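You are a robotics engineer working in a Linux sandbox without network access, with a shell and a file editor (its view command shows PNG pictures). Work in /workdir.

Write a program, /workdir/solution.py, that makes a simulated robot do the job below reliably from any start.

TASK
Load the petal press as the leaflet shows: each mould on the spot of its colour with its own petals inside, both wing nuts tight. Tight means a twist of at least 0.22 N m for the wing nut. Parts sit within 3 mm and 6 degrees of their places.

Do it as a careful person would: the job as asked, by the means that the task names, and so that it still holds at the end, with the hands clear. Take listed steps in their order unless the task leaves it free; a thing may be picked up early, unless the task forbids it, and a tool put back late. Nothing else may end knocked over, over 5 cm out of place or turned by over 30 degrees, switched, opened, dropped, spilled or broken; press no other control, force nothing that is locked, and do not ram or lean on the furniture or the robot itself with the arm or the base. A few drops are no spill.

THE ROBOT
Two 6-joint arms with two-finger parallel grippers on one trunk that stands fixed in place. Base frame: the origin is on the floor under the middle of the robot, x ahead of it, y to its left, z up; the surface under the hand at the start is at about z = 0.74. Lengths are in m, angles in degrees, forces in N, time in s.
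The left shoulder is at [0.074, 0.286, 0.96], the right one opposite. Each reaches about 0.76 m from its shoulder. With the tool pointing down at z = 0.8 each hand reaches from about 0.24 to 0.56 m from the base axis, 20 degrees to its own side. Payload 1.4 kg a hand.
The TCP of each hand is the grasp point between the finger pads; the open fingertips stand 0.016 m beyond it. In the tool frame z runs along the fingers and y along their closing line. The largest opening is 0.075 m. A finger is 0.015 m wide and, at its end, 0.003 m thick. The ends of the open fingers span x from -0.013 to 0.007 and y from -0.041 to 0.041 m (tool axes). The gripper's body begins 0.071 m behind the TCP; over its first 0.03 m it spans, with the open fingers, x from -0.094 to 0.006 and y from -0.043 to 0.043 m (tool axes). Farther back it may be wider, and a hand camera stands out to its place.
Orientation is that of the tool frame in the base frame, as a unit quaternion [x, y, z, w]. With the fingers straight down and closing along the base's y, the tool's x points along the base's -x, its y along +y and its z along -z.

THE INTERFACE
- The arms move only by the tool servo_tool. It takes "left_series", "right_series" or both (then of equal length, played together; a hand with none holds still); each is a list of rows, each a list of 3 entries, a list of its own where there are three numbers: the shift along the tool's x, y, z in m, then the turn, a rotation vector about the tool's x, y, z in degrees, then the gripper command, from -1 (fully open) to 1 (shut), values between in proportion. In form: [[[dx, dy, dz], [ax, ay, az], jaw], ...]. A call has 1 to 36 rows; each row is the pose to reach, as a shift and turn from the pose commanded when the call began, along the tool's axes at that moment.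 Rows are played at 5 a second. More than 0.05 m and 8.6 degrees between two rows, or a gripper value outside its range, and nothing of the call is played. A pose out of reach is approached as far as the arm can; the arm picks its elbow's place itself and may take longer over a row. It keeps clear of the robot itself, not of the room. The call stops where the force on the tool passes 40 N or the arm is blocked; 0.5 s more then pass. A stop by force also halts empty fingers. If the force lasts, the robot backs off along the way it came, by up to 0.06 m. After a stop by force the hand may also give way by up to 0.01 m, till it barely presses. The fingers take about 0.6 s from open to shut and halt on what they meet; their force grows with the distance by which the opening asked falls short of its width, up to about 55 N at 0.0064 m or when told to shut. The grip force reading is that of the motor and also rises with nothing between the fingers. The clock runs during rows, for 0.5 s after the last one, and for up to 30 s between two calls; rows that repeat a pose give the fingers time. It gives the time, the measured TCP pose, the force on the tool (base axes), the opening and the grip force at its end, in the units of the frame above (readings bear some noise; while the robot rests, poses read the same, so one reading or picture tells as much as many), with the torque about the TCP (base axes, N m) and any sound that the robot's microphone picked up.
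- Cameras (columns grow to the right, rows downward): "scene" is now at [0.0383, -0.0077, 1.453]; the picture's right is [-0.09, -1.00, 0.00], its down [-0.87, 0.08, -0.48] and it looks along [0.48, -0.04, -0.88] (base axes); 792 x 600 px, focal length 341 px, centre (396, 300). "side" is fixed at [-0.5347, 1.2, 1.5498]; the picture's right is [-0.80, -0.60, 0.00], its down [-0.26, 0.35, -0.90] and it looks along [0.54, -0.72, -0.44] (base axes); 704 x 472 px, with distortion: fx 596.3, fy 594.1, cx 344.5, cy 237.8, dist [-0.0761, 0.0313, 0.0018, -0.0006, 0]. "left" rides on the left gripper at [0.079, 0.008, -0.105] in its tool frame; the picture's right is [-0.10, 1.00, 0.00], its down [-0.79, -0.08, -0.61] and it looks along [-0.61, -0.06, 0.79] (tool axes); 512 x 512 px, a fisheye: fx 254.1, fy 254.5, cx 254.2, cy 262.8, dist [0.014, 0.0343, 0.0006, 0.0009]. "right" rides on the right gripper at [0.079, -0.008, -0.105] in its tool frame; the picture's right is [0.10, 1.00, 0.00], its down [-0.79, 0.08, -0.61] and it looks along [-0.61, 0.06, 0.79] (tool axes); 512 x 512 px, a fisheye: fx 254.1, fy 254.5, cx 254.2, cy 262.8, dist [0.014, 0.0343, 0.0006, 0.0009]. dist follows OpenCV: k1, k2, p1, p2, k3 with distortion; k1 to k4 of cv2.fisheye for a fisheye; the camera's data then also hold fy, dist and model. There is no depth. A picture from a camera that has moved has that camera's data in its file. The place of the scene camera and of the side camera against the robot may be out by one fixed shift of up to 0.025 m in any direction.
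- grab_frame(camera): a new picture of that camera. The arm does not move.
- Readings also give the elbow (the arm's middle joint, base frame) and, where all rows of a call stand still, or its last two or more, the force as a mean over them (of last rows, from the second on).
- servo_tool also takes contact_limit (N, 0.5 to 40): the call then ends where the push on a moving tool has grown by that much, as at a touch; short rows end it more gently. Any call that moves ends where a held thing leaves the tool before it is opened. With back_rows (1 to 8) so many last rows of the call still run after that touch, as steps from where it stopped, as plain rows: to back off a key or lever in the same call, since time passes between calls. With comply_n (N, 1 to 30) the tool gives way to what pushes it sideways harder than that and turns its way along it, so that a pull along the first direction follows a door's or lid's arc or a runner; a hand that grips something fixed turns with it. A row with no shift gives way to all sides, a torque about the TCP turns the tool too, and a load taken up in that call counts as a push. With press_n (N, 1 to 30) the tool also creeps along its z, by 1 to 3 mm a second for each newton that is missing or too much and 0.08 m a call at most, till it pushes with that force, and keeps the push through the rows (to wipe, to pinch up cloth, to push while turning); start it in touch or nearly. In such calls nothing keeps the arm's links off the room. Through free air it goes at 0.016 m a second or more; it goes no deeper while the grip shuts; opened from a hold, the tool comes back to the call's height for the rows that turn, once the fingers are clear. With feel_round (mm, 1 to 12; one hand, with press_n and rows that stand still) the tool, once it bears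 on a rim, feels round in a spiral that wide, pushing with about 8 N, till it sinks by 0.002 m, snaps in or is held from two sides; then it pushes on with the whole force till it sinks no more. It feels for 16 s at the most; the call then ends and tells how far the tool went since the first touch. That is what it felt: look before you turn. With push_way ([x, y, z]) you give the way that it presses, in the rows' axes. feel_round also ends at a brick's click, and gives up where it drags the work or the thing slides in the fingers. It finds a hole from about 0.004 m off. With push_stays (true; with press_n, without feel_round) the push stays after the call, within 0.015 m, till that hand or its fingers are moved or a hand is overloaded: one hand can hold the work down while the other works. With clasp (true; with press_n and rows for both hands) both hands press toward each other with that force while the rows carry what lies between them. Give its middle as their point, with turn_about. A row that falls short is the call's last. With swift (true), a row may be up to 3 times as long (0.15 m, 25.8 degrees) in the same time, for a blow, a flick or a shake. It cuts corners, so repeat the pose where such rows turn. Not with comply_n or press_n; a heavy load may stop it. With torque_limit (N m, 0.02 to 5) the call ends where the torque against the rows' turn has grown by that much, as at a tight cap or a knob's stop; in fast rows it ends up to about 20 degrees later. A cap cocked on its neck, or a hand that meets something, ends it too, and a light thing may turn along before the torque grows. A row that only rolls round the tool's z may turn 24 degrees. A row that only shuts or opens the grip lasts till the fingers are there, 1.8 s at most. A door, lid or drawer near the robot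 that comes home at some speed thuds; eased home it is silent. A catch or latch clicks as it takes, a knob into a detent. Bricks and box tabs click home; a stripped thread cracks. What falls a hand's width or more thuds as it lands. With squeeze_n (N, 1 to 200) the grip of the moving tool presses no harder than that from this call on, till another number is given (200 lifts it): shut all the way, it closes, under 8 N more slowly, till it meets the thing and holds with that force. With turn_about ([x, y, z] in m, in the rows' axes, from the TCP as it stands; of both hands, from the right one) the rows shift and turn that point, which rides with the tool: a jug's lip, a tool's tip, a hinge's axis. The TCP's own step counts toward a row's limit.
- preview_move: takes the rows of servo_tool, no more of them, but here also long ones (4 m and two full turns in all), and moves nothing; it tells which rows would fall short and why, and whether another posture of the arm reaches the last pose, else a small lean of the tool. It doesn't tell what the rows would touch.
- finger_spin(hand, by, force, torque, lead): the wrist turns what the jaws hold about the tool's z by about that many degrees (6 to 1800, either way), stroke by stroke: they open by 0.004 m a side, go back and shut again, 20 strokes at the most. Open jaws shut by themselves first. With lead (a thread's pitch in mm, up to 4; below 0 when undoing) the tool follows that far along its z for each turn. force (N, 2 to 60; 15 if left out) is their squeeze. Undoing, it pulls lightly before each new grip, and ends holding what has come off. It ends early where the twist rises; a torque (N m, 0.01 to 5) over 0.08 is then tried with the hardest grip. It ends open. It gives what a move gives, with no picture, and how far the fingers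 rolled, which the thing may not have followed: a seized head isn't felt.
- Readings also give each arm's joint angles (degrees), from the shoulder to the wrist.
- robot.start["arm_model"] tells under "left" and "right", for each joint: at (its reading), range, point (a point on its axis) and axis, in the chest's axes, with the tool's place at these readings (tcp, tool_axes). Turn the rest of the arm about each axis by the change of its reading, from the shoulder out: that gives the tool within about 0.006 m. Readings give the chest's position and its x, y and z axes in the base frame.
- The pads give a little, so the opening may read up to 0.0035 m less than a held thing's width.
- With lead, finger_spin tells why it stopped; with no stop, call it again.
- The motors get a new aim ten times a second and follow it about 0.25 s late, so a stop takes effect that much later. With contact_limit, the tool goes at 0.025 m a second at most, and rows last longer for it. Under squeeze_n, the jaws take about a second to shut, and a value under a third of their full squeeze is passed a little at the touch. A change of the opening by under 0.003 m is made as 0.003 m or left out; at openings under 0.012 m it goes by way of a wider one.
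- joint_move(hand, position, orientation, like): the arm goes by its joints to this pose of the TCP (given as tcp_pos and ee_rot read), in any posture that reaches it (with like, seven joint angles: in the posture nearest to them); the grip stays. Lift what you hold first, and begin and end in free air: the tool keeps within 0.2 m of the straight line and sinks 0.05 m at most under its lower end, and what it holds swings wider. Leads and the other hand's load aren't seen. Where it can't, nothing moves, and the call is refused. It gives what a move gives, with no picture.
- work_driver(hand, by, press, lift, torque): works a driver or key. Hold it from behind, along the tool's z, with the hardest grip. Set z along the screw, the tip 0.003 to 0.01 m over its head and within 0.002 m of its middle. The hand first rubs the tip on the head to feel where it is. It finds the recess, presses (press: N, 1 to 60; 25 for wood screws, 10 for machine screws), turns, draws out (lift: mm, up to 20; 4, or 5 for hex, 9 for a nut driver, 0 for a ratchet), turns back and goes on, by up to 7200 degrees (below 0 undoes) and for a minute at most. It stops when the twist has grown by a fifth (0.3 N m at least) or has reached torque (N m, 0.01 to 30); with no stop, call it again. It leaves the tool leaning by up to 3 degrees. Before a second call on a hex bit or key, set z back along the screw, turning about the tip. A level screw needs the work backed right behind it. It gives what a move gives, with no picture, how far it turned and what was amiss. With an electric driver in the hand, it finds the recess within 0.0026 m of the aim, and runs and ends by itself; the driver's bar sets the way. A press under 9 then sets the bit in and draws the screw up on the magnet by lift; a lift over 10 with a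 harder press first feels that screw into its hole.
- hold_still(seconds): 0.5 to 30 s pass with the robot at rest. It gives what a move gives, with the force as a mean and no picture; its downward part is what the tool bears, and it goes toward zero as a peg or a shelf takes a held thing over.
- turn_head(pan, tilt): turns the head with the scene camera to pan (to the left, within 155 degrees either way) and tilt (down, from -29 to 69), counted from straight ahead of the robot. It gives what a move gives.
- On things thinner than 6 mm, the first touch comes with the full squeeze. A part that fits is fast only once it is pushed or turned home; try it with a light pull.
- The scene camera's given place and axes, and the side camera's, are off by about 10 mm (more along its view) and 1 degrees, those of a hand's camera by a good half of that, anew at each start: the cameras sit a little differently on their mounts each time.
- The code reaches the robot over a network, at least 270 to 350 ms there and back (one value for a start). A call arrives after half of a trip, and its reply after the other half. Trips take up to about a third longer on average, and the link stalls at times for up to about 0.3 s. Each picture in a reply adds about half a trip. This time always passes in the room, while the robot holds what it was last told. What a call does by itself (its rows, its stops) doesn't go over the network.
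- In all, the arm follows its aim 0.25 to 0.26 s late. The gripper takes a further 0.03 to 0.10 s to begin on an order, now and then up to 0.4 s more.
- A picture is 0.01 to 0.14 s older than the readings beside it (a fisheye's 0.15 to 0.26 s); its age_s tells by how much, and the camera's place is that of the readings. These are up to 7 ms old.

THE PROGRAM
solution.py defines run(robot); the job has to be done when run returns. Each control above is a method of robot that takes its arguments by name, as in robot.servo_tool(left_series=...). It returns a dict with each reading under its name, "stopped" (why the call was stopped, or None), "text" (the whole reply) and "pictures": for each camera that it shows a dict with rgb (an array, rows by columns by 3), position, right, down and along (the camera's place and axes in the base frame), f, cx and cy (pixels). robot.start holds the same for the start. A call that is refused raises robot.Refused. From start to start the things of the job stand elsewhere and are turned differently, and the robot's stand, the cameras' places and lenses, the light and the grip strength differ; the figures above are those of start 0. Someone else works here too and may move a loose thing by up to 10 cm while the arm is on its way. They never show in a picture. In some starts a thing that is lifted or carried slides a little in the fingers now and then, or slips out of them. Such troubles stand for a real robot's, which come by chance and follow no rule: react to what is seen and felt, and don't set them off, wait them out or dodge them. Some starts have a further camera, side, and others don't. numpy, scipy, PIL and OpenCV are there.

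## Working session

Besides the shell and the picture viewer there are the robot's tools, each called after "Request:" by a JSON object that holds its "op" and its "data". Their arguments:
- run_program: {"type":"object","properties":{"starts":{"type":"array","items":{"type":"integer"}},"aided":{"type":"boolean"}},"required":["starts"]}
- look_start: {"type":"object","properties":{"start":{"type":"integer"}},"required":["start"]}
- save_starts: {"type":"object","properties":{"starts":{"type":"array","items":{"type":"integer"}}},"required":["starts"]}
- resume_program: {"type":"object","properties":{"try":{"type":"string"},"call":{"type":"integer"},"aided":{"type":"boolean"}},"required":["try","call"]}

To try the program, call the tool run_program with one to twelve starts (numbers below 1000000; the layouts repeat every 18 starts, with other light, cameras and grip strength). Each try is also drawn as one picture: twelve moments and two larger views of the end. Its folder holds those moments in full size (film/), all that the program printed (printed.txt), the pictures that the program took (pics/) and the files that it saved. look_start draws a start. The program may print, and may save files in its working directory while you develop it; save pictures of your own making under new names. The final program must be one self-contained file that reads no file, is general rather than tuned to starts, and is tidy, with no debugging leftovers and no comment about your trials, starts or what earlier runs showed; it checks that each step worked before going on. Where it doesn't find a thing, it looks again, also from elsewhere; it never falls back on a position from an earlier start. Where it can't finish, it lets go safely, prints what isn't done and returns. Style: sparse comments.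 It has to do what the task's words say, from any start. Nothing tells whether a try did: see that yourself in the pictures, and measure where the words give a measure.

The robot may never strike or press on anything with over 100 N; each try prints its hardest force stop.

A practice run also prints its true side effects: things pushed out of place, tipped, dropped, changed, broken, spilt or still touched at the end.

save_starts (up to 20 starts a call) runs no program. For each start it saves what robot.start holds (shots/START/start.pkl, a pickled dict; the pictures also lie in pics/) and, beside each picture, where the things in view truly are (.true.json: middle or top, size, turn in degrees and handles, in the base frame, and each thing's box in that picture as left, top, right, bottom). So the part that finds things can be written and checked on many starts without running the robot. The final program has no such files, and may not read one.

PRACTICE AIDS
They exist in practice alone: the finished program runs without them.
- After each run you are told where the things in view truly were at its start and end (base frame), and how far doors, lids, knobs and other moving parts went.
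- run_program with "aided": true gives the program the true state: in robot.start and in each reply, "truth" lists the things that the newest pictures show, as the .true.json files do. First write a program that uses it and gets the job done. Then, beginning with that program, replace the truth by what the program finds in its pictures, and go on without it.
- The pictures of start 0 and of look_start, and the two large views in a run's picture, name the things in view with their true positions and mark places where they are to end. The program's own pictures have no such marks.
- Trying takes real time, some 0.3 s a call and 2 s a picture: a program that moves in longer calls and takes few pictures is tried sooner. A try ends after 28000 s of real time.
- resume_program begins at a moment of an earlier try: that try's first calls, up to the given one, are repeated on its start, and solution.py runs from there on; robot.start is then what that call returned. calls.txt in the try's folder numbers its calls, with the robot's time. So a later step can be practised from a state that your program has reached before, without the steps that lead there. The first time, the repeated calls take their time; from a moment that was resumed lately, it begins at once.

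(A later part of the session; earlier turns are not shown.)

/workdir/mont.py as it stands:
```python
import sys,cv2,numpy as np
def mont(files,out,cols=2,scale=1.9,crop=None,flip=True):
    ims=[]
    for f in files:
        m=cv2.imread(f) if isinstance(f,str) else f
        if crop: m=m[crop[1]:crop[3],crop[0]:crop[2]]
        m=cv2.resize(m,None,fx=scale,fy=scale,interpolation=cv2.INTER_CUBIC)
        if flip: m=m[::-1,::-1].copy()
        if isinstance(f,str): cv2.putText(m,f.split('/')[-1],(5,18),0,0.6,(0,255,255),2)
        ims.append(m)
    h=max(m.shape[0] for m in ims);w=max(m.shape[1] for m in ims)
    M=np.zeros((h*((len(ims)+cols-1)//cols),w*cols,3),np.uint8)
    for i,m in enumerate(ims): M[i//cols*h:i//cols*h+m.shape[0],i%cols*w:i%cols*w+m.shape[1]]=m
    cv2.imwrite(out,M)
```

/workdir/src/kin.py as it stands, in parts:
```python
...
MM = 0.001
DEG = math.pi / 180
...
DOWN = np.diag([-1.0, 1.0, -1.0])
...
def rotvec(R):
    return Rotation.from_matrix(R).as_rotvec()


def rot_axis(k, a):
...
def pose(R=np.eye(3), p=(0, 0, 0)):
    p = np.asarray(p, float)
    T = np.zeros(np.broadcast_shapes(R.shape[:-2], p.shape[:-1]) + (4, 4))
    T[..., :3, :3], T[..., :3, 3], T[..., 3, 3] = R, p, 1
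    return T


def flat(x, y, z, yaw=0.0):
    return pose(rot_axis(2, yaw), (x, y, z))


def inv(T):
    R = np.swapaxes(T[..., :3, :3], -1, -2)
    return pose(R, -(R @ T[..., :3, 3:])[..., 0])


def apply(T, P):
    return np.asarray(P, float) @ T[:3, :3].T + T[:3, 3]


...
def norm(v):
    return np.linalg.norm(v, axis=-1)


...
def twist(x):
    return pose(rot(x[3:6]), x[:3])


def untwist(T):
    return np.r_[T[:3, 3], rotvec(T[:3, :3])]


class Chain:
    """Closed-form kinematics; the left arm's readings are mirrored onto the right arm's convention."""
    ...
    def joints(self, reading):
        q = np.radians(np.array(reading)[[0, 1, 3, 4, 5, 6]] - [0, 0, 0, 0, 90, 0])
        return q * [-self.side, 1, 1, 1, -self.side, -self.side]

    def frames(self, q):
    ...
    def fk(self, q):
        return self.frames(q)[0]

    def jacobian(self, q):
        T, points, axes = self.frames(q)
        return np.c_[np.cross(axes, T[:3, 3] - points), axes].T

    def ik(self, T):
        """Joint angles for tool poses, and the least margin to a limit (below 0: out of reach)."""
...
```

Request:
{"op": "run_program", "data": {"starts": [0,1,3,6,9,13], "aided": true}}

```text
start 0: the program ran to its end; ended at 132 s after 96 calls; force stops 0; side effects: none; picture: runs/004_start0/film.png
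truly, at the start (base frame, m): petal press base middle [0.415, -0.099, 0.782], turned -89.0 degrees; white lower mould middle [0.468, 0.199, 0.753], turned -45.0 degrees; cosmos petal stack middle [0.421, -0.358, 0.759], turned -82.0 degrees; white mould lid middle [0.557, 0.192, 0.747], turned -143.0 degrees; blue lower mould middle [0.431, 0.101, 0.753], turned 27.0 degrees; rose petal stack middle [0.438, -0.46, 0.759], turned -82.0 degrees; blue mould lid middle [0.388, 0.358, 0.747], turned -47.0 degrees; teal lower mould middle [0.494, 0.293, 0.753], turned 92.0 degrees; poppy petal stack middle [0.415, -0.306, 0.759], turned -82.0 degrees; teal mould lid middle [0.373, 0.212, 0.747], turned -62.0 degrees; yellow lower mould middle [0.338, 0.122, 0.753], turned -98.0 degrees; lily petal stack middle [0.429, -0.409, 0.759], turned -82.0 degrees; yellow mould lid middle [0.313, 0.347, 0.747], turned -3.0 degrees; clamp bar middle [0.333, -0.123, 0.747], turned -90.0 degrees; stop sleeve middle [0.279, -0.285, 0.757], turned 20.0 degrees; thick washer middle [0.326, -0.309, 0.743], turned -65.0 degrees
truly, at the end (base frame, m): petal press base middle [0.415, -0.099, 0.782], turned -89.0 degrees; white lower mould middle [0.468, 0.199, 0.753], turned -45.0 degrees; cosmos petal stack middle [0.421, -0.358, 0.759], turned -82.0 degrees; white mould lid middle [0.557, 0.192, 0.747], turned -143.0 degrees; blue lower mould middle [0.431, 0.101, 0.753], turned 27.0 degrees; rose petal stack middle [0.438, -0.46, 0.759], turned -82.0 degrees; blue mould lid middle [0.388, 0.358, 0.747], turned -47.0 degrees; teal lower mould middle [0.494, 0.293, 0.753], turned 92.0 degrees; poppy petal stack middle [0.415, -0.306, 0.759], turned -82.0 degrees; teal mould lid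 middle [0.373, 0.212, 0.747], turned -62.0 degrees; yellow lower mould middle [0.338, 0.122, 0.753], turned -98.0 degrees; lily petal stack middle [0.429, -0.409, 0.759], turned -82.0 degrees; yellow mould lid middle [0.313, 0.347, 0.747], turned -3.0 degrees; clamp bar middle [0.333, -0.123, 0.747], turned -90.0 degrees; stop sleeve middle [0.279, -0.285, 0.757], turned 20.0 degrees; thick washer middle [0.326, -0.309, 0.743], turned -65.0 degrees
begin 1798075875.4943404
end 1798076052.3128228 176.81848406791687

start 1: the program ran to its end; ended at 138 s after 96 calls; force stops 0; side effects: none; picture: runs/004_start1/film.png
truly, at the start (base frame, m): petal press base middle [0.41, -0.017, 0.782], turned 84.0 degrees; white lower mould middle [0.518, 0.297, 0.753], turned 25.0 degrees; cosmos petal stack middle [0.445, -0.267, 0.759], turned -87.0 degrees; white mould lid middle [0.318, 0.2, 0.747], turned 143.0 degrees; blue lower mould middle [0.319, 0.323, 0.753], turned 49.0 degrees; rose petal stack middle [0.452, -0.37, 0.759], turned -87.0 degrees; blue mould lid middle [0.428, 0.434, 0.747], turned 60.0 degrees; teal lower mould middle [0.441, 0.345, 0.753], turned 100.0 degrees; poppy petal stack middle [0.443, -0.215, 0.759], turned -87.0 degrees; teal mould lid middle [0.592, 0.425, 0.747], turned -62.0 degrees; yellow lower mould middle [0.429, 0.234, 0.753], turned -29.0 degrees; lily petal stack middle [0.448, -0.319, 0.759], turned -87.0 degrees; yellow mould lid middle [0.342, 0.447, 0.747], turned 24.0 degrees; clamp bar middle [0.307, -0.037, 0.747], turned 94.0 degrees; stop sleeve middle [0.495, 0.063, 0.757], turned 66.0 degrees; thick washer middle [0.325, -0.295, 0.743], turned -148.0 degrees
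truly, at the end (base frame, m): petal press base middle [0.41, -0.017, 0.782], turned 84.0 degrees; white lower mould middle [0.518, 0.297, 0.753], turned 25.0 degrees; cosmos petal stack middle [0.445, -0.267, 0.759], turned -87.0 degrees; white mould lid middle [0.318, 0.2, 0.747], turned 143.0 degrees; blue lower mould middle [0.319, 0.323, 0.753], turned 49.0 degrees; rose petal stack middle [0.452, -0.37, 0.759], turned -87.0 degrees; blue mould lid middle [0.428, 0.434, 0.747], turned 60.0 degrees; teal lower mould middle [0.441, 0.345, 0.753], turned 100.0 degrees; poppy petal stack middle [0.443, -0.215, 0.759], turned -87.0 degrees; teal mould lid middle [0.592, 0.425, 0.747], turned -62.0 degrees; yellow lower mould middle [0.429, 0.234, 0.753], turned -29.0 degrees; lily petal stack middle [0.448, -0.319, 0.759], turned -87.0 degrees; yellow mould lid middle [0.342, 0.447, 0.747], turned 24.0 degrees; clamp bar middle [0.307, -0.037, 0.747], turned 94.0 degrees; stop sleeve middle [0.495, 0.063, 0.757], turned 66.0 degrees; thick washer middle [0.325, -0.295, 0.743], turned -148.0 degrees
begin 1798075839.0778787
end 1798076027.390072 188.312194108963

start 3: the program ran to its end; ended at 141 s after 96 calls; force stops 0; side effects: none; picture: runs/004_start3/film.png
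truly, at the start (base frame, m): petal press base middle [0.4, -0.15, 0.782], turned -90.0 degrees; white lower mould middle [0.487, 0.3, 0.753], turned 155.0 degrees; cosmos petal stack middle [0.303, -0.422, 0.759], turned -74.0 degrees; white mould lid middle [0.29, -0.231, 0.747], turned -20.0 degrees; blue lower mould middle [0.4, 0.035, 0.753], turned -94.0 degrees; rose petal stack middle [0.333, -0.522, 0.759], turned -74.0 degrees; blue mould lid middle [0.34, 0.298, 0.747], turned -76.0 degrees; teal lower mould middle [0.44, 0.214, 0.753], turned 158.0 degrees; poppy petal stack middle [0.291, -0.372, 0.759], turned -74.0 degrees; teal mould lid middle [0.495, 0.114, 0.747], turned -153.0 degrees; yellow lower mould middle [0.387, 0.136, 0.753], turned -88.0 degrees; lily petal stack middle [0.318, -0.472, 0.759], turned -74.0 degrees; yellow mould lid middle [0.308, 0.088, 0.747], turned -140.0 degrees; clamp bar middle [0.234, 0.021, 0.747], turned -90.0 degrees; stop sleeve middle [0.315, -0.154, 0.757], turned -32.0 degrees; thick washer middle [0.218, -0.474, 0.743], turned 43.0 degrees
truly, at the end (base frame, m): petal press base middle [0.4, -0.15, 0.782], turned -90.0 degrees; white lower mould middle [0.487, 0.3, 0.753], turned 155.0 degrees; cosmos petal stack middle [0.303, -0.422, 0.759], turned -74.0 degrees; white mould lid middle [0.29, -0.231, 0.747], turned -20.0 degrees; blue lower mould middle [0.4, 0.035, 0.753], turned -94.0 degrees; rose petal stack middle [0.333, -0.522, 0.759], turned -74.0 degrees; blue mould lid middle [0.34, 0.298, 0.747], turned -76.0 degrees; teal lower mould middle [0.44, 0.214, 0.753], turned 158.0 degrees; poppy petal stack middle [0.291, -0.372, 0.759], turned -74.0 degrees; teal mould lid middle [0.495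, 0.114, 0.747], turned -153.0 degrees; yellow lower mould middle [0.387, 0.136, 0.753], turned -88.0 degrees; lily petal stack middle [0.318, -0.472, 0.759], turned -74.0 degrees; yellow mould lid middle [0.308, 0.088, 0.747], turned -140.0 degrees; clamp bar middle [0.234, 0.021, 0.747], turned -90.0 degrees; stop sleeve middle [0.315, -0.154, 0.757], turned -32.0 degrees; thick washer middle [0.218, -0.474, 0.743], turned 43.0 degrees
begin 1798075840.7098072
end 1798076030.4550827 189.74527621269226

start 6: the program ran to its end; ended at 131 s after 96 calls; force stops 0; side effects: none; picture: runs/004_start6/film.png
truly, at the start (base frame, m): petal press base middle [0.5, -0.15, 0.782], turned -90.0 degrees; white lower mould middle [0.627, 0.232, 0.753], turned -93.0 degrees; cosmos petal stack middle [0.487, -0.392, 0.759], turned -97.0 degrees; white mould lid middle [0.37, 0.013, 0.747], turned 158.0 degrees; blue lower mould middle [0.473, 0.054, 0.753], turned 2.0 degrees; rose petal stack middle [0.476, -0.496, 0.759], turned -97.0 degrees; blue mould lid middle [0.529, 0.15, 0.747], turned -10.0 degrees; teal lower mould middle [0.51, 0.281, 0.753], turned 146.0 degrees; poppy petal stack middle [0.494, -0.341, 0.759], turned -97.0 degrees; teal mould lid middle [0.381, 0.094, 0.747], turned -88.0 degrees; yellow lower mould middle [0.344, 0.299, 0.753], turned -95.0 degrees; lily petal stack middle [0.481, -0.444, 0.759], turned -97.0 degrees; yellow mould lid middle [0.378, 0.194, 0.747], turned 179.0 degrees; clamp bar middle [0.368, -0.194, 0.747], turned -88.0 degrees; stop sleeve middle [0.533, -0.601, 0.757], turned 97.0 degrees; thick washer middle [0.37, -0.599, 0.743], turned -162.0 degrees
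truly, at the end (base frame, m): petal press base middle [0.5, -0.15, 0.782], turned -90.0 degrees; white lower mould middle [0.627, 0.232, 0.753], turned -93.0 degrees; cosmos petal stack middle [0.487, -0.392, 0.759], turned -97.0 degrees; white mould lid middle [0.37, 0.013, 0.747], turned 158.0 degrees; blue lower mould middle [0.473, 0.054, 0.753], turned 2.0 degrees; rose petal stack middle [0.476, -0.496, 0.759], turned -97.0 degrees; blue mould lid middle [0.529, 0.15, 0.747], turned -10.0 degrees; teal lower mould middle [0.51, 0.281, 0.753], turned 146.0 degrees; poppy petal stack middle [0.494, -0.341, 0.759], turned -97.0 degrees; teal mould lid middle [0.381, 0.094, 0.747], turned -88.0 degrees; yellow lower mould middle [0.344, 0.299, 0.753], turned -95.0 degrees; lily petal stack middle [0.481, -0.444, 0.759], turned -97.0 degrees; yellow mould lid middle [0.378, 0.194, 0.747], turned 179.0 degrees; clamp bar middle [0.368, -0.194, 0.747], turned -88.0 degrees; stop sleeve middle [0.533, -0.601, 0.757], turned 97.0 degrees; thick washer middle [0.37, -0.599, 0.743], turned -162.0 degrees
begin 1798075835.7728565
end 1798076011.455179 175.6823229789734

start 9: the program ran to its end; ended at 144 s after 96 calls; force stops 0; side effects: none; picture: runs/004_start9/film.png
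truly, at the start (base frame, m): petal press base middle [0.404, 0.013, 0.782], turned -89.0 degrees; white lower mould middle [0.388, 0.298, 0.753], turned 87.0 degrees; cosmos petal stack middle [0.405, -0.274, 0.759], turned -90.0 degrees; white mould lid middle [0.29, 0.187, 0.747], turned 117.0 degrees; blue lower mould middle [0.398, 0.224, 0.753], turned 116.0 degrees; rose petal stack middle [0.407, -0.378, 0.759], turned -90.0 degrees; blue mould lid middle [0.296, 0.444, 0.747], turned 143.0 degrees; teal lower mould middle [0.41, 0.455, 0.753], turned -33.0 degrees; poppy petal stack middle [0.407, -0.222, 0.759], turned -90.0 degrees; teal mould lid middle [0.291, 0.267, 0.747], turned -80.0 degrees; yellow lower mould middle [0.472, 0.361, 0.753], turned 162.0 degrees; lily petal stack middle [0.406, -0.326, 0.759], turned -90.0 degrees; yellow mould lid middle [0.266, 0.346, 0.747], turned -94.0 degrees; clamp bar middle [0.271, -0.019, 0.747], turned -93.0 degrees; stop sleeve middle [0.347, -0.314, 0.757], turned -96.0 degrees; thick washer middle [0.291, -0.308, 0.743], turned -59.0 degrees
truly, at the end (base frame, m): petal press base middle [0.404, 0.013, 0.782], turned -89.0 degrees; white lower mould middle [0.388, 0.298, 0.753], turned 87.0 degrees; cosmos petal stack middle [0.405, -0.274, 0.759], turned -90.0 degrees; white mould lid middle [0.29, 0.187, 0.747], turned 117.0 degrees; blue lower mould middle [0.398, 0.224, 0.753], turned 116.0 degrees; rose petal stack middle [0.407, -0.378, 0.759], turned -90.0 degrees; blue mould lid middle [0.296, 0.444, 0.747], turned 143.0 degrees; teal lower mould middle [0.41, 0.455, 0.753], turned -33.0 degrees; poppy petal stack middle [0.407, -0.222, 0.759], turned -90.0 degrees; teal mould lid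 middle [0.291, 0.267, 0.747], turned -80.0 degrees; yellow lower mould middle [0.472, 0.361, 0.753], turned 162.0 degrees; lily petal stack middle [0.406, -0.326, 0.759], turned -90.0 degrees; yellow mould lid middle [0.266, 0.346, 0.747], turned -94.0 degrees; clamp bar middle [0.271, -0.019, 0.747], turned -93.0 degrees; stop sleeve middle [0.347, -0.314, 0.757], turned -96.0 degrees; thick washer middle [0.291, -0.308, 0.743], turned -59.0 degrees
begin 1798075870.937967
end 1798076058.017263 187.07929849624634

start 13: the program ran to its end; ended at 138 s after 96 calls; force stops 0; side effects: none; picture: runs/004_start13/film.png
truly, at the start (base frame, m): petal press base middle [0.496, 0.042, 0.782], turned -94.0 degrees; white lower mould middle [0.51, 0.45, 0.753], turned 93.0 degrees; cosmos petal stack middle [0.486, -0.213, 0.759], turned -89.0 degrees; white mould lid middle [0.365, 0.258, 0.747], turned -98.0 degrees; blue lower mould middle [0.513, 0.246, 0.753], turned 13.0 degrees; rose petal stack middle [0.489, -0.317, 0.759], turned -89.0 degrees; blue mould lid middle [0.373, 0.494, 0.747], turned -113.0 degrees; teal lower mould middle [0.595, 0.339, 0.753], turned 180.0 degrees; poppy petal stack middle [0.486, -0.161, 0.759], turned -89.0 degrees; teal mould lid middle [0.349, 0.393, 0.747], turned 89.0 degrees; yellow lower mould middle [0.49, 0.334, 0.753], turned -15.0 degrees; lily petal stack middle [0.487, -0.265, 0.759], turned -89.0 degrees; yellow mould lid middle [0.607, 0.459, 0.747], turned 35.0 degrees; clamp bar middle [0.403, 0.053, 0.747], turned 89.0 degrees; stop sleeve middle [0.418, -0.116, 0.757], turned 179.0 degrees; thick washer middle [0.359, -0.22, 0.743], turned -74.0 degrees
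truly, at the end (base frame, m): petal press base middle [0.496, 0.042, 0.782], turned -94.0 degrees; white lower mould middle [0.51, 0.45, 0.753], turned 93.0 degrees; cosmos petal stack middle [0.486, -0.213, 0.759], turned -89.0 degrees; white mould lid middle [0.365, 0.258, 0.747], turned -98.0 degrees; blue lower mould middle [0.513, 0.246, 0.753], turned 13.0 degrees; rose petal stack middle [0.489, -0.317, 0.759], turned -89.0 degrees; blue mould lid middle [0.373, 0.494, 0.747], turned -113.0 degrees; teal lower mould middle [0.595, 0.339, 0.753], turned 180.0 degrees; poppy petal stack middle [0.486, -0.161, 0.759], turned -89.0 degrees; teal mould lid middle [0.349, 0.393, 0.747], turned 89.0 degrees; yellow lower mould middle [0.49, 0.334, 0.753], turned -15.0 degrees; lily petal stack middle [0.487, -0.265, 0.759], turned -89.0 degrees; yellow mould lid middle [0.607, 0.459, 0.747], turned 35.0 degrees; clamp bar middle [0.403, 0.053, 0.747], turned 89.0 degrees; stop sleeve middle [0.418, -0.116, 0.757], turned 179.0 degrees; thick washer middle [0.359, -0.22, 0.743], turned -74.0 degrees
begin 1798075838.3220224
end 1798076030.6756263 192.35360431671143
```

```bash
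cd /workdir; cat > an1.py <<'E'
import pickle,sys
sys.path.insert(0,'src')
from kin import *
np.set_printoptions(precision=2,suppress=True,linewidth=200)
def T_of(r,h): return pose(Rotation.from_quat(r[h+'_ee_rot']).as_matrix(), r[h+'_tcp_pos'])
ch={'left':Chain(1),'right':Chain(-1)}
for s in (0,1,3,6,9,13):
    L=pickle.load(open(f'runs/004_start{s}/log.pkl','rb'))
    for h in ch:
        prev=None;E=[];D=[];TQ=[]
        for e in L:
            if e['kind']!='move' or e['h']!=h: continue
            r=e['r'];q=ch[h].joints(r[h+'_joint angles'])
            tau=ch[h].jacobian(q).T@np.r_[r[h+'_wrist_force'],r[h+'_moment']]
            if prev is not None:
                if s==0 and h=='right' and len(E)<38: print(e['tag'],np.degrees(e['q']-prev),np.degrees(q-e['q']),tau)
                E.append(np.degrees(q-e['q']));D.append(np.degrees(e['q']-prev));TQ.append(tau)
            prev=e['q']
        E,D,TQ=map(np.array,(E,D,TQ))
        out=[]
        for j in range(6):
            m=abs(D[:,j])>3
            A=np.c_[np.ones(m.sum()),-np.sign(D[m,j])];x=np.linalg.lstsq(A,E[m,j],rcond=None)[0]
            k=np.polyfit(np.radians(E[:,j]),TQ[:,j],1)
            out.append('%5.2f %4.2f ±%4.2f k%4.0f'%(*x,np.std(A@x-E[m,j]),k[0]))
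        print(s,h,' | '.join(out))
E
python an1.py
```

```text
0 left  0.01 0.10 ±0.18 k   2 |  0.02 0.67 ±0.23 k -36 | -0.03 0.46 ±0.36 k 143 | -0.01 0.39 ±0.22 k-117 | -0.03 0.47 ±0.15 k  -0 | -0.03 0.30 ±0.15 k  -1
 [ 94.4   12.43  -1.9  -10.54   0.    19.4 ] [-0.3  -0.63  0.7   0.64 -0.5  -0.4 ] [ 0.1   1.13  3.14  1.76  0.1  -0.07]
 [ 16.27  19.48 -12.77  -3.15  -0.82 -47.3 ] [-0.17 -0.82  0.97  0.19  0.22  0.61] [-0.46  0.71  2.04  1.42  0.15  0.17]
 [-46.52 -24.82  30.01 -16.89   0.99  50.3 ] [ 0.25  0.7  -0.35  0.58  0.02 -0.39] [ 0.07 -0.19 -1.67 -1.35 -0.02  0.02]
 [-13.25   9.52  -7.76   6.21   5.17  14.57] [ 0.11 -0.11  0.41 -0.93 -0.35 -0.66] [ 0.14  0.12  0.07 -0.06 -0.08 -0.05]
 [  20.64   -7.52    8.64   -3.93  -23.83 -104.54] [-0.03  0.51 -0.13  0.3   0.68  0.38] [-0.37 -0.25 -1.63 -1.27  0.23 -0.15]
 [-18.3    7.25 -10.93   0.34   6.29  13.94] [ 0.46 -0.74  0.6  -0.14 -0.5  -0.26] [ 0.07  0.74  2.61  1.76 -0.05  0.22]
 [46.02  3.69 -4.12  6.03 17.1  30.52] [-0.35 -0.63  0.82 -0.88 -0.6  -0.48] [-0.32  0.8   2.47  1.48 -0.05  0.03]
 [ -7.37  17.85 -21.88  11.59  -6.58 -12.97] [ 0.22 -0.88  0.91 -0.97  0.38  0.49] [ 0.04  0.98  3.05  2.11 -0.1   0.33]
 [-25.38 -25.24  33.65 -16.13  -3.92  38.16] [ 0.2   0.56 -0.14  0.56  0.4  -0.37] [ 0.35  0.24  0.58  0.31 -0.07 -0.05]
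 [ 45.33   1.47  -2.16 -12.4   10.81  -0.07] [-0.43 -0.71  0.81  0.26 -0.81 -0.29] [ 0.06  1.21  2.87  1.6  -0.16  0.11]
 [-51.76   0.3   -0.7    8.65   2.94  30.07] [-0.08 -0.51  0.41 -0.59 -0.56 -0.76] [ 0.19  0.33  1.26  0.75 -0.09 -0.11]
 [58.25  3.12 -4.75 -5.48 12.08 18.45] [-0.13 -0.53  0.26  0.89 -0.63 -0.31] [-0.41  1.28  2.53  1.35  0.06 -0.26]
 [-10.66  18.3  -23.16  11.94 -20.4  -52.21] [ 0.03 -0.84  0.92 -0.96  0.27  0.4 ] [ 0.31  1.01  2.52  1.62 -0.09  0.14]
hyst [ 0.3  0.3 -0.3  0.3  0.3  0.3] [-0.07 -0.84  0.72 -0.86  0.07  0.1 ] [-0.14  0.12  0.84  0.64  0.09  0.02]
hyst [ 0.3  0.3 -0.3  0.3  0.3  0.3] [-0.27 -0.54  0.52 -0.56 -0.13 -0.1 ] [-0.22  0.76  1.98  1.33  0.1  -0.05]
hyst [ 0.3  0.3 -0.3  0.3  0.3  0.3] [-0.37 -0.84  0.72 -0.96 -0.43 -0.4 ] [-0.11  0.23  1.02  0.73  0.03 -0.04]
hyst [ 0.3  0.3 -0.3  0.3  0.3  0.3] [-0.37 -1.04  1.02 -1.06 -0.53 -0.6 ] [-0.52  0.55  1.65  1.19  0.22 -0.07]
hyst [ 0.3  0.3 -0.3  0.3  0.3  0.3] [-0.27 -0.74  0.72 -0.76 -0.53 -0.3 ] [-0.7   1.25  3.24  2.19  0.23 -0.15]
hyst [0. 0. 0. 0. 0. 0.] [-0.27 -0.74  0.72 -0.76 -0.53 -0.4 ] [ 0.16  0.83  1.95  1.25 -0.13 -0.05]
hyst [-0.3 -0.3  0.3 -0.3 -0.3 -0.3] [ 0.03 -0.44  0.22 -0.26 -0.23 -0.1 ] [ 0.14  0.73  1.95  1.33 -0.13  0.02]
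hyst [-0.3 -0.3  0.3 -0.3 -0.3 -0.3] [ 0.03 -0.24  0.02 -0.16 -0.03  0.2 ] [ 0.8  -0.82 -2.36 -1.68 -0.36  0.14]
hyst [-0.3 -0.3  0.3 -0.3 -0.3 -0.3] [ 0.33  0.16 -0.28  0.14  0.27  0.5 ] [ 0.21 -0.27 -0.49 -0.32 -0.1   0.07]
hyst [-0.3 -0.3  0.3 -0.3 -0.3 -0.3] [ 0.23  0.36 -0.18  0.34  0.47  0.7 ] [-0.21 -0.19 -1.21 -1.    0.1   0.04]
hyst [-0.3 -0.3  0.3 -0.3 -0.3 -0.3] [0.33 0.56 0.02 0.14 0.57 0.4 ] [ 0.17 -0.42 -1.59 -1.2  -0.    0.04]
hyst [-0.3 -0.3  0.3 -0.3 -0.3 -0.3] [ 0.43  0.86 -0.28  0.54  0.87  0.6 ] [ 0.31 -0.14 -1.23 -1.08 -0.11  0.07]
hyst [-0.3 -0.3  0.3 -0.3 -0.3 -0.3] [ 0.23  1.06 -0.48  0.74  0.57  0.7 ] [ 0.07  0.1  -0.93 -0.91 -0.04  0.07]
hyst [-0.3 -0.3  0.3 -0.3 -0.3 -0.3] [ 0.23  1.06 -0.48  0.54  0.57  0.5 ] [ 0.24 -0.15 -1.56 -1.35 -0.06  0.07]
hyst [-0.3 -0.3  0.3 -0.3 -0.3 -0.3] [ 0.23  0.76 -0.08  0.24  0.57  0.3 ] [ 0.17 -0.86 -3.09 -2.22 -0.06  0.11]
hyst [-0.3 -0.3  0.3 -0.3 -0.3 -0.3] [ 0.43  1.06 -0.38  0.64  0.87  0.5 ] [ 0.36  0.11 -0.86 -0.87 -0.13  0.1 ]
hyst [0. 0. 0. 0. 0. 0.] [ 0.43  1.06 -0.38  0.54  0.87  0.5 ] [ 0.34 -0.14 -1.1  -0.91 -0.11  0.11]
hyst [ 0.5  0.5 -0.5  0.5  0.5  0.5] [-0.07  0.56  0.12  0.04  0.37  0.1 ] [ 0.08 -0.28 -1.03 -0.77  0.01  0.01]
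hyst [ 0.5  0.5 -0.5  0.5  0.5  0.5] [-0.07  0.06  0.52 -0.36  0.07 -0.3 ] [ 0.04  0.31  0.59  0.34 -0.03 -0.03]
hyst [ 0.5  0.5 -0.5  0.5  0.5  0.5] [-0.27 -0.34  0.52 -0.46 -0.23 -0.2 ] [ 0.02  0.89  1.91  1.19 -0.01 -0.08]
hyst [ 0.5  0.5 -0.5  0.5  0.5  0.5] [-0.27 -0.54  0.22 -0.26 -0.63 -0.5 ] [-0.21  0.77  1.96  1.3   0.08 -0.11]
hyst [ 0.5  0.5 -0.5  0.5  0.5  0.5] [-0.27 -0.54  0.32 -0.36 -0.63 -0.3 ] [-0.56  0.91  2.    1.26  0.22 -0.07]
 [-14.27 -24.4   16.92  12.21  -0.83  20.1 ] [ 0.3   0.57 -0.   -0.96  0.4  -0.4 ] [ 0.16 -0.61 -2.65 -1.98 -0.14  0.11]
 [-94.4  -12.43   1.9   10.54  -0.   -19.4 ] [ 0.3  0.5 -0.2 -1.1  0.4  0.4] [ 0.02 -0.31 -2.02 -1.55 -0.05  0.1 ]
 [ 96.49   6.41   4.62 -11.03   0.    21.49] [-0.19 -0.31 -0.42  0.43 -0.3  -0.39] [-0.13 -0.11  0.38  0.48  0.   -0.02]
0 right -0.02 0.21 ±0.14 k  36 | -0.06 0.56 ±0.22 k -33 |  0.28 0.49 ±0.25 k 165 | -0.20 0.71 ±0.19 k -37 | -0.06 0.52 ±0.15 k  -2 | -0.00 0.44 ±0.13 k   8
1 left -0.09 0.17 ±0.14 k  51 |  0.00 0.57 ±0.17 k -40 |  0.08 0.66 ±0.20 k 152 | -0.04 0.64 ±0.25 k -22 | -0.08 0.57 ±0.10 k   5 | -0.09 0.32 ±0.16 k  20
1 right  0.01 0.21 ±0.21 k  44 |  0.05 0.84 ±0.24 k -33 |  0.02 0.69 ±0.23 k 140 |  0.10 0.66 ±0.15 k -80 |  0.01 0.48 ±0.11 k  -4 | -0.02 0.34 ±0.25 k   9
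3 left -0.01 0.28 ±0.10 k  40 |  0.08 0.77 ±0.28 k -29 |  0.01 0.48 ±0.40 k  95 |  0.06 0.69 ±0.27 k  22 | -0.06 0.58 ±0.11 k  -3 | -0.02 0.36 ±0.12 k   6
3 right  0.06 0.20 ±0.16 k  40 |  0.07 0.67 ±0.16 k -34 |  0.03 0.59 ±0.19 k 154 | -0.03 0.68 ±0.25 k -51 | -0.05 0.64 ±0.12 k  -1 |  0.04 0.45 ±0.16 k   9
6 left -0.05 0.22 ±0.13 k  46 |  0.11 0.85 ±0.28 k -33 | -0.17 0.62 ±0.32 k 155 |  0.04 0.72 ±0.22 k -36 |  0.06 0.64 ±0.09 k   6 | -0.05 0.40 ±0.16 k  10
6 right -0.01 0.17 ±0.17 k  47 |  0.07 0.64 ±0.20 k -36 |  0.02 0.31 ±0.40 k 137 |  0.01 0.40 ±0.34 k -60 | -0.08 0.45 ±0.12 k  -4 | -0.04 0.38 ±0.25 k  10
9 left -0.11 0.24 ±0.15 k  47 | -0.06 0.71 ±0.29 k -34 |  0.17 0.63 ±0.22 k 131 | -0.03 0.60 ±0.22 k  -9 | -0.08 0.49 ±0.10 k  -9 | -0.09 0.46 ±0.19 k  16
9 right  0.06 0.26 ±0.19 k  28 | -0.08 0.61 ±0.23 k -28 |  0.02 0.52 ±0.32 k 115 |  0.02 0.63 ±0.26 k -55 |  0.01 0.61 ±0.12 k  -0 |  0.08 0.51 ±0.16 k  11
13 left -0.03 0.21 ±0.17 k  26 |  0.15 0.73 ±0.30 k -35 |  0.09 0.40 ±0.56 k  83 | -0.17 0.67 ±0.38 k -10 | -0.07 0.48 ±0.11 k  -5 |  0.00 0.40 ±0.17 k   5
13 right -0.01 0.22 ±0.15 k  55 |  0.05 0.69 ±0.31 k -19 |  0.03 0.36 ±0.38 k 101 | -0.07 0.62 ±0.31 k -44 | -0.05 0.42 ±0.12 k  -5 |  0.04 0.46 ±0.18 k  14
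```

```bash
cd /workdir; cat > src/probe3.py <<'E'
import time, pickle, os
LOG=[]
def run(robot):
    r=robot.start
    ch={'left':Chain(1),'right':Chain(-1)}
    cmd={}
    rng=np.random.default_rng(int(r['left_tcp_pos'][0]*1e4))
    def play(h,qs,tag):
        rows=[]
        for q in qs:
            x=untwist(inv(cmd[h])@ch[h].fk(q));rows.append([x[:3].tolist(),np.degrees(x[3:]).tolist(),-1])
        r=robot.servo_tool(**{h+'_series':rows})
        cmd[h]=ch[h].fk(qs[-1])
        LOG.append(dict(kind='move',h=h,q=qs[-1],r=r,n=len(rows),tag=tag))
    for h in ch:
        T=ch[h].fk(np.radians([75*ch[h].side,-5,110,75,0,0]))
        if h=='right': T=pose(rot_axis(2,0.3)@rot_axis(1,-0.15)@DOWN,(0.40,-0.1,0.88))
        r=robot.joint_move(hand=h,position=T[:3,3].tolist(),orientation=Rotation.from_matrix(T[:3,:3]).as_quat().tolist())
        cmd[h]=T
    q0=ch[h].ik(T)[0]
    f=np.radians([0.22,0.7,-0.55,0.65,0.55,0.42])
    for a in list(np.arange(0.1,2.05,0.1))+list(np.arange(1.9,-1.05,-0.1)):
        play(h,[q0+a*DEG*np.sign(f)],'ramp')
    for k in range(10):
        for tag in 'ABCDEF':
            q=q0+rng.uniform(-1,1,6)*DEG
            if tag=='A': s=[a*(-1)**i for i,a in enumerate(np.linspace(2,0,8))]
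            if tag=='B': s=[a*(-1)**i for i,a in enumerate(np.linspace(2.2,0.8,16))]+[0]
            if tag=='C': s=[a*(-1)**(i//2) for i,a in enumerate(np.linspace(1.6,0.7,16))]+[0]
            if tag=='D': s=[a*(-1)**i for i,a in enumerate(np.linspace(3,1,10))]+[0]
            if tag=='E': s=[-3,-3,-1,1,0]
            if tag=='F': s=[-3,-3,-1,-0.3,0.2,0.6,0.85,1,1,0]
            play(h,[q+a*f for a in s],tag)
    pickle.dump(LOG,open('log.pkl','wb'))
E
cat src/kin.py src/probe3.py > solution.py
cat > an2.py <<'E'
import pickle,sys,glob
sys.path.insert(0,'src')
from kin import *
np.set_printoptions(precision=2,suppress=True,linewidth=200)
def T_of(r,h): return pose(Rotation.from_quat(r[h+'_ee_rot']).as_matrix(), r[h+'_tcp_pos'])
ch={'left':Chain(1),'right':Chain(-1)}
def fuse(r,h):
    c=ch[h];q=c.joints(r[h+'_joint angles']);T,P,A=c.frames(q);J=c.jacobian(q);M=T_of(r,h)
    Je=np.zeros((3,6));Je[:,:2]=np.cross(A[:2],P[2]-P[:2]).T
    H=np.r_[np.eye(6)/5e-4,J[:3]/1e-4,J[3:]/8e-4,Je/2e-4]
    e=np.r_[np.zeros(6),(M[:3,3]-T[:3,3])/1e-4,rotvec(M[:3,:3]@T[:3,:3].T)/8e-4,(r[h+'_elbow']-P[2])/2e-4]
    return q+np.linalg.lstsq(H,e,rcond=None)[0]
if __name__=='__main__':
  for i,d in enumerate(sorted(glob.glob('runs/'+sys.argv[1]+'_*'))):
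    L=pickle.load(open(d+'/log.pkl','rb'))
    if i==0:
        for e in L:
            if e['tag']=='ramp': print('%.1f'%np.degrees(e['q']-L[0]['q'])[0],np.degrees(fuse(e['r'],e['h'])-L[0]['q']))
    for tag in sorted(set(e['tag'] for e in L)-{'ramp'}):
        E=np.array([np.r_[np.degrees(fuse(e['r'],e['h'])-e['q']),1000*(e['r'][e['h']+'_tcp_pos']-ch[e['h']].fk(e['q'])[:3,3])] for e in L if e['tag']==tag])
        print(tag,E.mean(0),E.std(0))
E
```

```text
(no output)
```

Request:
{"op": "run_program", "data": {"starts": [7,2]}}

```text
start 7: the program ran to its end; ended at 241 s after 112 calls; force stops 0; side effects: none; picture: runs/005_start7/film.png
truly, at the start (base frame, m): petal press base middle [0.508, -0.094, 0.782], turned -88.0 degrees; white lower mould middle [0.69, 0.231, 0.753], turned -164.0 degrees; cosmos petal stack middle [0.537, -0.353, 0.759], turned -86.0 degrees; white mould lid middle [0.603, 0.352, 0.747], turned 159.0 degrees; blue lower mould middle [0.566, 0.115, 0.753], turned -132.0 degrees; rose petal stack middle [0.547, -0.456, 0.759], turned -86.0 degrees; blue mould lid middle [0.497, 0.338, 0.747], turned 49.0 degrees; teal lower mould middle [0.395, 0.324, 0.753], turned -176.0 degrees; poppy petal stack middle [0.535, -0.301, 0.759], turned -86.0 degrees; teal mould lid middle [0.415, 0.121, 0.747], turned -49.0 degrees; yellow lower mould middle [0.696, 0.129, 0.753], turned -174.0 degrees; lily petal stack middle [0.542, -0.404, 0.759], turned -86.0 degrees; yellow mould lid middle [0.481, 0.254, 0.747], turned 147.0 degrees; clamp bar middle [0.408, -0.113, 0.747], turned 94.0 degrees; stop sleeve middle [0.39, -0.405, 0.757], turned 0.0 degrees; thick washer middle [0.466, -0.49, 0.743], turned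 -72.0 degrees
truly, at the end (base frame, m): petal press base middle [0.508, -0.094, 0.782], turned -88.0 degrees; white lower mould middle [0.69, 0.231, 0.753], turned -164.0 degrees; cosmos petal stack middle [0.537, -0.353, 0.759], turned -86.0 degrees; white mould lid middle [0.603, 0.352, 0.747], turned 159.0 degrees; blue lower mould middle [0.566, 0.115, 0.753], turned -132.0 degrees; rose petal stack middle [0.547, -0.456, 0.759], turned -86.0 degrees; blue mould lid middle [0.497, 0.338, 0.747], turned 49.0 degrees; teal lower mould middle [0.395, 0.324, 0.753], turned -176.0 degrees; poppy petal stack middle [0.535, -0.301, 0.759], turned -86.0 degrees; teal mould lid middle [0.415, 0.121, 0.747], turned -49.0 degrees; yellow lower mould middle [0.696, 0.129, 0.753], turned -174.0 degrees; lily petal stack middle [0.542, -0.404, 0.759], turned -86.0 degrees; yellow mould lid middle [0.481, 0.254, 0.747], turned 147.0 degrees; clamp bar middle [0.408, -0.113, 0.747], turned 94.0 degrees; stop sleeve middle [0.39, -0.405, 0.757], turned 0.0 degrees; thick washer middle [0.466, -0.49, 0.743], turned -72.0 degrees

start 2: the program ran to its end; ended at 238 s after 112 calls; force stops 0; side effects: none; picture: runs/005_start2/film.png
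truly, at the start (base frame, m): petal press base middle [0.561, -0.074, 0.782], turned -92.0 degrees; white lower mould middle [0.524, 0.377, 0.753], turned 151.0 degrees; cosmos petal stack middle [0.525, -0.351, 0.759], turned -75.0 degrees; white mould lid middle [0.418, 0.161, 0.747], turned -28.0 degrees; blue lower mould middle [0.565, 0.127, 0.753], turned -100.0 degrees; rose petal stack middle [0.554, -0.451, 0.759], turned -75.0 degrees; blue mould lid middle [0.408, 0.389, 0.747], turned -107.0 degrees; teal lower mould middle [0.667, 0.235, 0.753], turned 55.0 degrees; poppy petal stack middle [0.513, -0.301, 0.759], turned -75.0 degrees; teal mould lid middle [0.655, 0.367, 0.747], turned -28.0 degrees; yellow lower mould middle [0.565, 0.235, 0.753], turned -144.0 degrees; lily petal stack middle [0.539, -0.402, 0.759], turned -75.0 degrees; yellow mould lid middle [0.467, 0.243, 0.747], turned -69.0 degrees; clamp bar middle [0.465, -0.031, 0.747], turned -98.0 degrees; stop sleeve middle [0.389, -0.098, 0.757], turned 127.0 degrees; thick washer middle [0.481, -0.219, 0.743], turned -59.0 degrees
truly, at the end (base frame, m): petal press base middle [0.561, -0.074, 0.782], turned -92.0 degrees; white lower mould middle [0.524, 0.377, 0.753], turned 151.0 degrees; cosmos petal stack middle [0.525, -0.351, 0.759], turned -75.0 degrees; white mould lid middle [0.418, 0.161, 0.747], turned -28.0 degrees; blue lower mould middle [0.565, 0.127, 0.753], turned -100.0 degrees; rose petal stack middle [0.554, -0.451, 0.759], turned -75.0 degrees; blue mould lid middle [0.408, 0.389, 0.747], turned -107.0 degrees; teal lower mould middle [0.667, 0.235, 0.753], turned 55.0 degrees; poppy petal stack middle [0.513, -0.301, 0.759], turned -75.0 degrees; teal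 mould lid middle [0.655, 0.367, 0.747], turned -28.0 degrees; yellow lower mould middle [0.565, 0.235, 0.753], turned -144.0 degrees; lily petal stack middle [0.539, -0.402, 0.759], turned -75.0 degrees; yellow mould lid middle [0.467, 0.243, 0.747], turned -69.0 degrees; clamp bar middle [0.465, -0.031, 0.747], turned -98.0 degrees; stop sleeve middle [0.389, -0.098, 0.757], turned 127.0 degrees; thick washer middle [0.481, -0.219, 0.743], turned -59.0 degrees
```

```bash
cd /workdir; python an2.py 005
```

```text
0.0 [-0.25 -0.38  0.99 -0.16 -0.58  0.26]
0.1 [-0.14 -0.28  0.07  0.23 -0.49  0.25]
0.2 [-0.15 -0.29  0.05  0.22 -0.48  0.25]
0.3 [-0.14 -0.3   0.05  0.21 -0.47  0.25]
0.4 [ 0.04 -0.29  0.06  0.24 -0.28  0.27]
0.5 [ 0.13 -0.26  0.03  0.32 -0.19  0.29]
0.6 [ 0.33 -0.22 -0.13  0.42  0.13  0.34]
0.7 [ 0.32 -0.09 -0.19  0.43  0.13  0.34]
0.8 [ 0.46 -0.1  -0.2   0.45  0.12  0.35]
0.9 [ 0.57 -0.09 -0.19  0.42  0.13  0.45]
1.0 [ 0.69 -0.09 -0.2   0.44  0.15  0.56]
1.1 [ 0.89  0.4  -0.58  0.81  0.51  0.97]
1.2 [ 0.94  0.49 -0.64  0.82  0.51  0.98]
1.3 [ 1.21  0.47 -0.63  0.81  0.74  1.12]
1.4 [ 1.21  0.47 -0.63  0.81  0.74  1.05]
1.5 [ 1.37  0.48 -0.64  0.8   0.79  1.25]
1.6 [ 1.37  0.48 -0.64  0.8   0.79  1.25]
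1.7 [ 1.66  1.07 -1.34  1.64  1.38  1.58]
1.8 [ 1.69  1.08 -1.34  1.65  1.32  1.65]
1.9 [ 1.69  1.08 -1.34  1.65  1.32  1.65]
1.8 [ 1.7   1.09 -1.34  1.65  1.32  1.66]
1.7 [ 1.69  1.08 -1.34  1.66  1.32  1.65]
1.6 [ 1.7   1.11 -1.39  1.68  1.32  1.66]
1.5 [ 1.45  1.05 -1.35  1.6   1.18  1.55]
1.4 [ 1.61  1.11 -1.41  1.61  1.34  1.66]
1.3 [ 1.49  1.06 -1.34  1.53  1.22  1.56]
1.2 [ 1.42  1.06 -1.33  1.53  1.22  1.54]
1.1 [ 1.42  1.06 -1.33  1.53  1.22  1.54]
1.0 [ 1.37  1.05 -1.32  1.55  1.21  1.52]
0.9 [ 1.21  1.05 -1.35  1.41  1.11  1.54]
0.8 [ 1.13  1.1  -1.34  1.41  1.13  1.45]
0.7 [ 1.    1.06 -1.34  1.41  1.01  1.06]
0.6 [ 0.96  1.06 -1.33  1.43  1.1   1.05]
0.5 [ 0.96  1.07 -1.32  1.43  1.1   1.05]
0.4 [ 0.74  1.01 -0.93  1.03  0.82  0.95]
0.3 [ 0.7   0.99 -0.81  0.93  0.82  0.94]
0.2 [ 0.65  1.03 -0.8   0.91  0.8   0.86]
0.1 [ 0.36  0.95 -0.41  0.53  0.5   0.36]
0.0 [ 0.37  0.99 -0.35  0.48  0.55  0.36]
-0.1 [ 0.24  0.92 -0.33  0.49  0.55  0.35]
-0.2 [ 0.14  0.89 -0.31  0.53  0.55  0.36]
-0.3 [-0.14  0.72 -0.2   0.31 -0.   -0.17]
-0.4 [-0.15  0.73 -0.19  0.32  0.02 -0.14]
-0.5 [-0.18  0.74 -0.19  0.3   0.04 -0.26]
-0.6 [-0.37  0.17  0.66 -0.48 -0.1  -0.24]
-0.7 [-0.45  0.08  0.66 -0.51 -0.09 -0.23]
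-0.8 [-0.49  0.09  0.69 -0.58 -0.08 -0.32]
-0.9 [-0.49  0.08  0.69 -0.57 -0.07 -0.25]
-1.0 [-0.56  0.1   0.64 -0.51 -0.09 -0.34]
-1.1 [-0.92  0.03  0.68 -0.58 -0.57 -0.85]
A [-0.08  0.17  0.15 -0.05  0.02 -0.03 -0.35 -0.95 -1.69] [0.09 0.21 0.11 0.13 0.08 0.1  1.07 0.65 1.5 ]
B [-0.05  0.17  0.11 -0.1   0.01 -0.09 -0.13 -0.58 -1.58] [0.06 0.09 0.15 0.19 0.1  0.06 0.78 0.6  0.66]
C [-0.08  0.21  0.05  0.    0.02 -0.08 -0.19 -0.88 -1.58] [0.09 0.05 0.19 0.17 0.09 0.07 0.98 0.76 0.79]
D [-0.08  0.18  0.12 -0.08  0.03 -0.08 -0.16 -0.89 -1.66] [0.04 0.12 0.15 0.15 0.1  0.12 0.57 0.35 0.89]
E [-0.2  -0.41  0.15 -0.04 -0.14 -0.18  0.51 -1.02  2.06] [0.09 0.13 0.22 0.13 0.1  0.14 0.86 0.57 0.66]
F [-0.2  -0.06 -0.02  0.15 -0.16 -0.15  0.09 -1.1   0.47] [0.09 0.16 0.18 0.14 0.08 0.11 0.37 0.48 0.48]
A [-0.09  0.27 -0.19  0.11  0.06 -0.    0.56 -0.58 -0.98] [0.09 0.28 0.19 0.16 0.1  0.06 1.   0.89 2.19]
B [-0.02  0.28 -0.12  0.04  0.02 -0.07  0.19 -0.17 -1.36] [0.09 0.11 0.16 0.14 0.09 0.08 0.61 0.82 0.65]
C [-0.05  0.3  -0.01 -0.04  0.07 -0.09  0.2  -0.61 -1.88] [0.08 0.16 0.18 0.18 0.05 0.08 0.49 0.51 1.21]
D [-0.02  0.23  0.04 -0.05  0.02 -0.12 -0.13 -0.39 -1.7 ] [0.05 0.08 0.15 0.13 0.1  0.11 0.73 0.43 0.42]
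E [-0.06 -0.34  0.03 -0.06 -0.26 -0.2   0.38  0.4   2.12] [0.12 0.12 0.25 0.19 0.14 0.13 0.89 0.85 0.4 ]
F [-0.14  0.12 -0.29  0.22 -0.16 -0.23  0.66 -0.41  0.42] [0.07 0.13 0.22 0.21 0.15 0.1  0.4  0.34 0.68]
```

```bash
cd /workdir; cat > src/cam.py <<'E'


class Lens:
    def __init__(self, picture):
        self.f = np.array([picture["f"], picture.get("fy", picture["f"])])
        self.c = np.array([picture["cx"], picture["cy"]]) - 0.5
        self.k = np.array(picture["dist"]) if picture.get("model") == "fisheye" else None
        self.size = np.array(picture["rgb"].shape[1::-1])

    def bent(self, t):
        s = t * t
        return t * (1 + s * (self.k[0] + s * (self.k[1] + s * (self.k[2] + s * self.k[3]))))

    def project(self, P):
        if self.k is None:
            return P[..., :2] / np.maximum(P[..., 2:], 1e-3) * self.f + self.c
        r = np.sqrt(P[..., 0] ** 2 + P[..., 1] ** 2) + 1e-9
        return P[..., :2] * (self.bent(np.arctan2(r, P[..., 2])) / r)[..., None] * self.f + self.c

    def rays(self, uv):
        xy = (np.asarray(uv, float) - self.c) / self.f
        r = norm(xy)[..., None] + 1e-9
        grid = np.linspace(0, 1.6, 400)
        t = np.arctan(r) if self.k is None else np.interp(r, self.bent(grid), grid)
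        return np.concatenate([xy / r * np.sin(t), np.cos(t)], -1)

    def slopes(self, P):
        uv = self.project(P)
        return uv, np.stack([(self.project(P + 1e-6 * e) - uv) * 1e6 for e in np.eye(3)], -1)

    def shows(self, uv, border=4):
        inside = ((uv > border) & (uv < self.size - 1 - border)).all(-1)
        return inside if self.k is None else inside & (norm((uv - self.c) / self.f) < 1.10)


def camera_pose(picture):
    u, _, vt = np.linalg.svd(np.array([picture["right"], picture["down"], picture["along"]]).T)
    return pose(u @ vt, picture["position"])
E
cat > an3.py <<'E'
import pickle
exec(open('src/kin.py').read()+open('src/cam.py').read())
from scipy.optimize import least_squares
from mont import mont
np.set_printoptions(precision=4,suppress=True,linewidth=200)
L=pickle.load(open('runs/003_start7/log.pkl','rb'))
pics=[list(e['pictures'].values())[0] for e in L]
def rect(p,T,w,h,z,s,grid=10):
    X,Y=np.meshgrid(np.arange(-w,w,1/s),np.arange(h,-h,-1/s))
    uv=Lens(p).project(apply(T,np.stack([X,Y,0*X+z],-1)*MM)).astype('f')
    m=cv2.remap(p['rgb'][...,::-1],uv[...,0],uv[...,1],cv2.INTER_CUBIC)
    for x in range(-(w//grid)*grid,w,grid):
        for y in range(-(h//grid)*grid,h,grid): cv2.circle(m,(int((x+w)*s),int((h-y)*s)),1,(0,0,255),-1)
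    return m
def pnp(p,P,uv,T0):
    l=Lens(p);r=least_squares(lambda x:(l.project(apply(T0@twist(x),P))-uv).ravel(),np.zeros(6));print(r.x,r.fun);return T0@twist(r.x)
p=pics[8]
uv=511-(np.array([(1078,1428),(1660,1436),(1705,1612),(1010,1575)])-966)/1.8867
P=np.array([(-145,42.5,12),(145,42.5,12),(145,-42.5,12),(-145,-42.5,12)])*MM
T=pnp(p,P,uv,inv(camera_pose(p))@flat(.508,-.094,.74,-88*DEG))
a=rect(p,T,160,55,12,5)
p=pics[2]
uv=511-(np.array([(400,1565),(457,1474),(569,1513),(583,1541),(553,1603),(521,1617)])-(0,966))/1.8867
P=np.array([(22,-27,14),(-22,-27,14),(-22,19,14),(-14,27,14),(14,27,14),(22,19,14)])*MM
T=pnp(p,P,uv,inv(camera_pose(p))@flat(.481,.254,.74,147*DEG)@flat(0,0,0,0))
C=T@inv(flat(.481,.254,.74,147*DEG))
b=np.hstack([rect(p,T,40,40,14,10),rect(p,C@flat(.395,.324,.74,-176*DEG),40,40,14,10)])
cv2.imwrite('a.png',np.vstack([a,b]))
E
python an3.py
```

```text
[ 0.0063 -0.0007 -0.0034 -0.0156  0.0194  0.058 ] [-0.988   0.9523  1.084   0.438  -0.5262 -0.5066  0.3715 -0.8149]
[-0.0011 -0.0019 -0.0006  0.0685 -0.0557  0.0312] [ 0.1625  0.4563 -0.5061 -0.3045  0.2577 -0.4563  0.5841  1.4823 -0.3106 -1.1654 -0.1854  0.0017]
```

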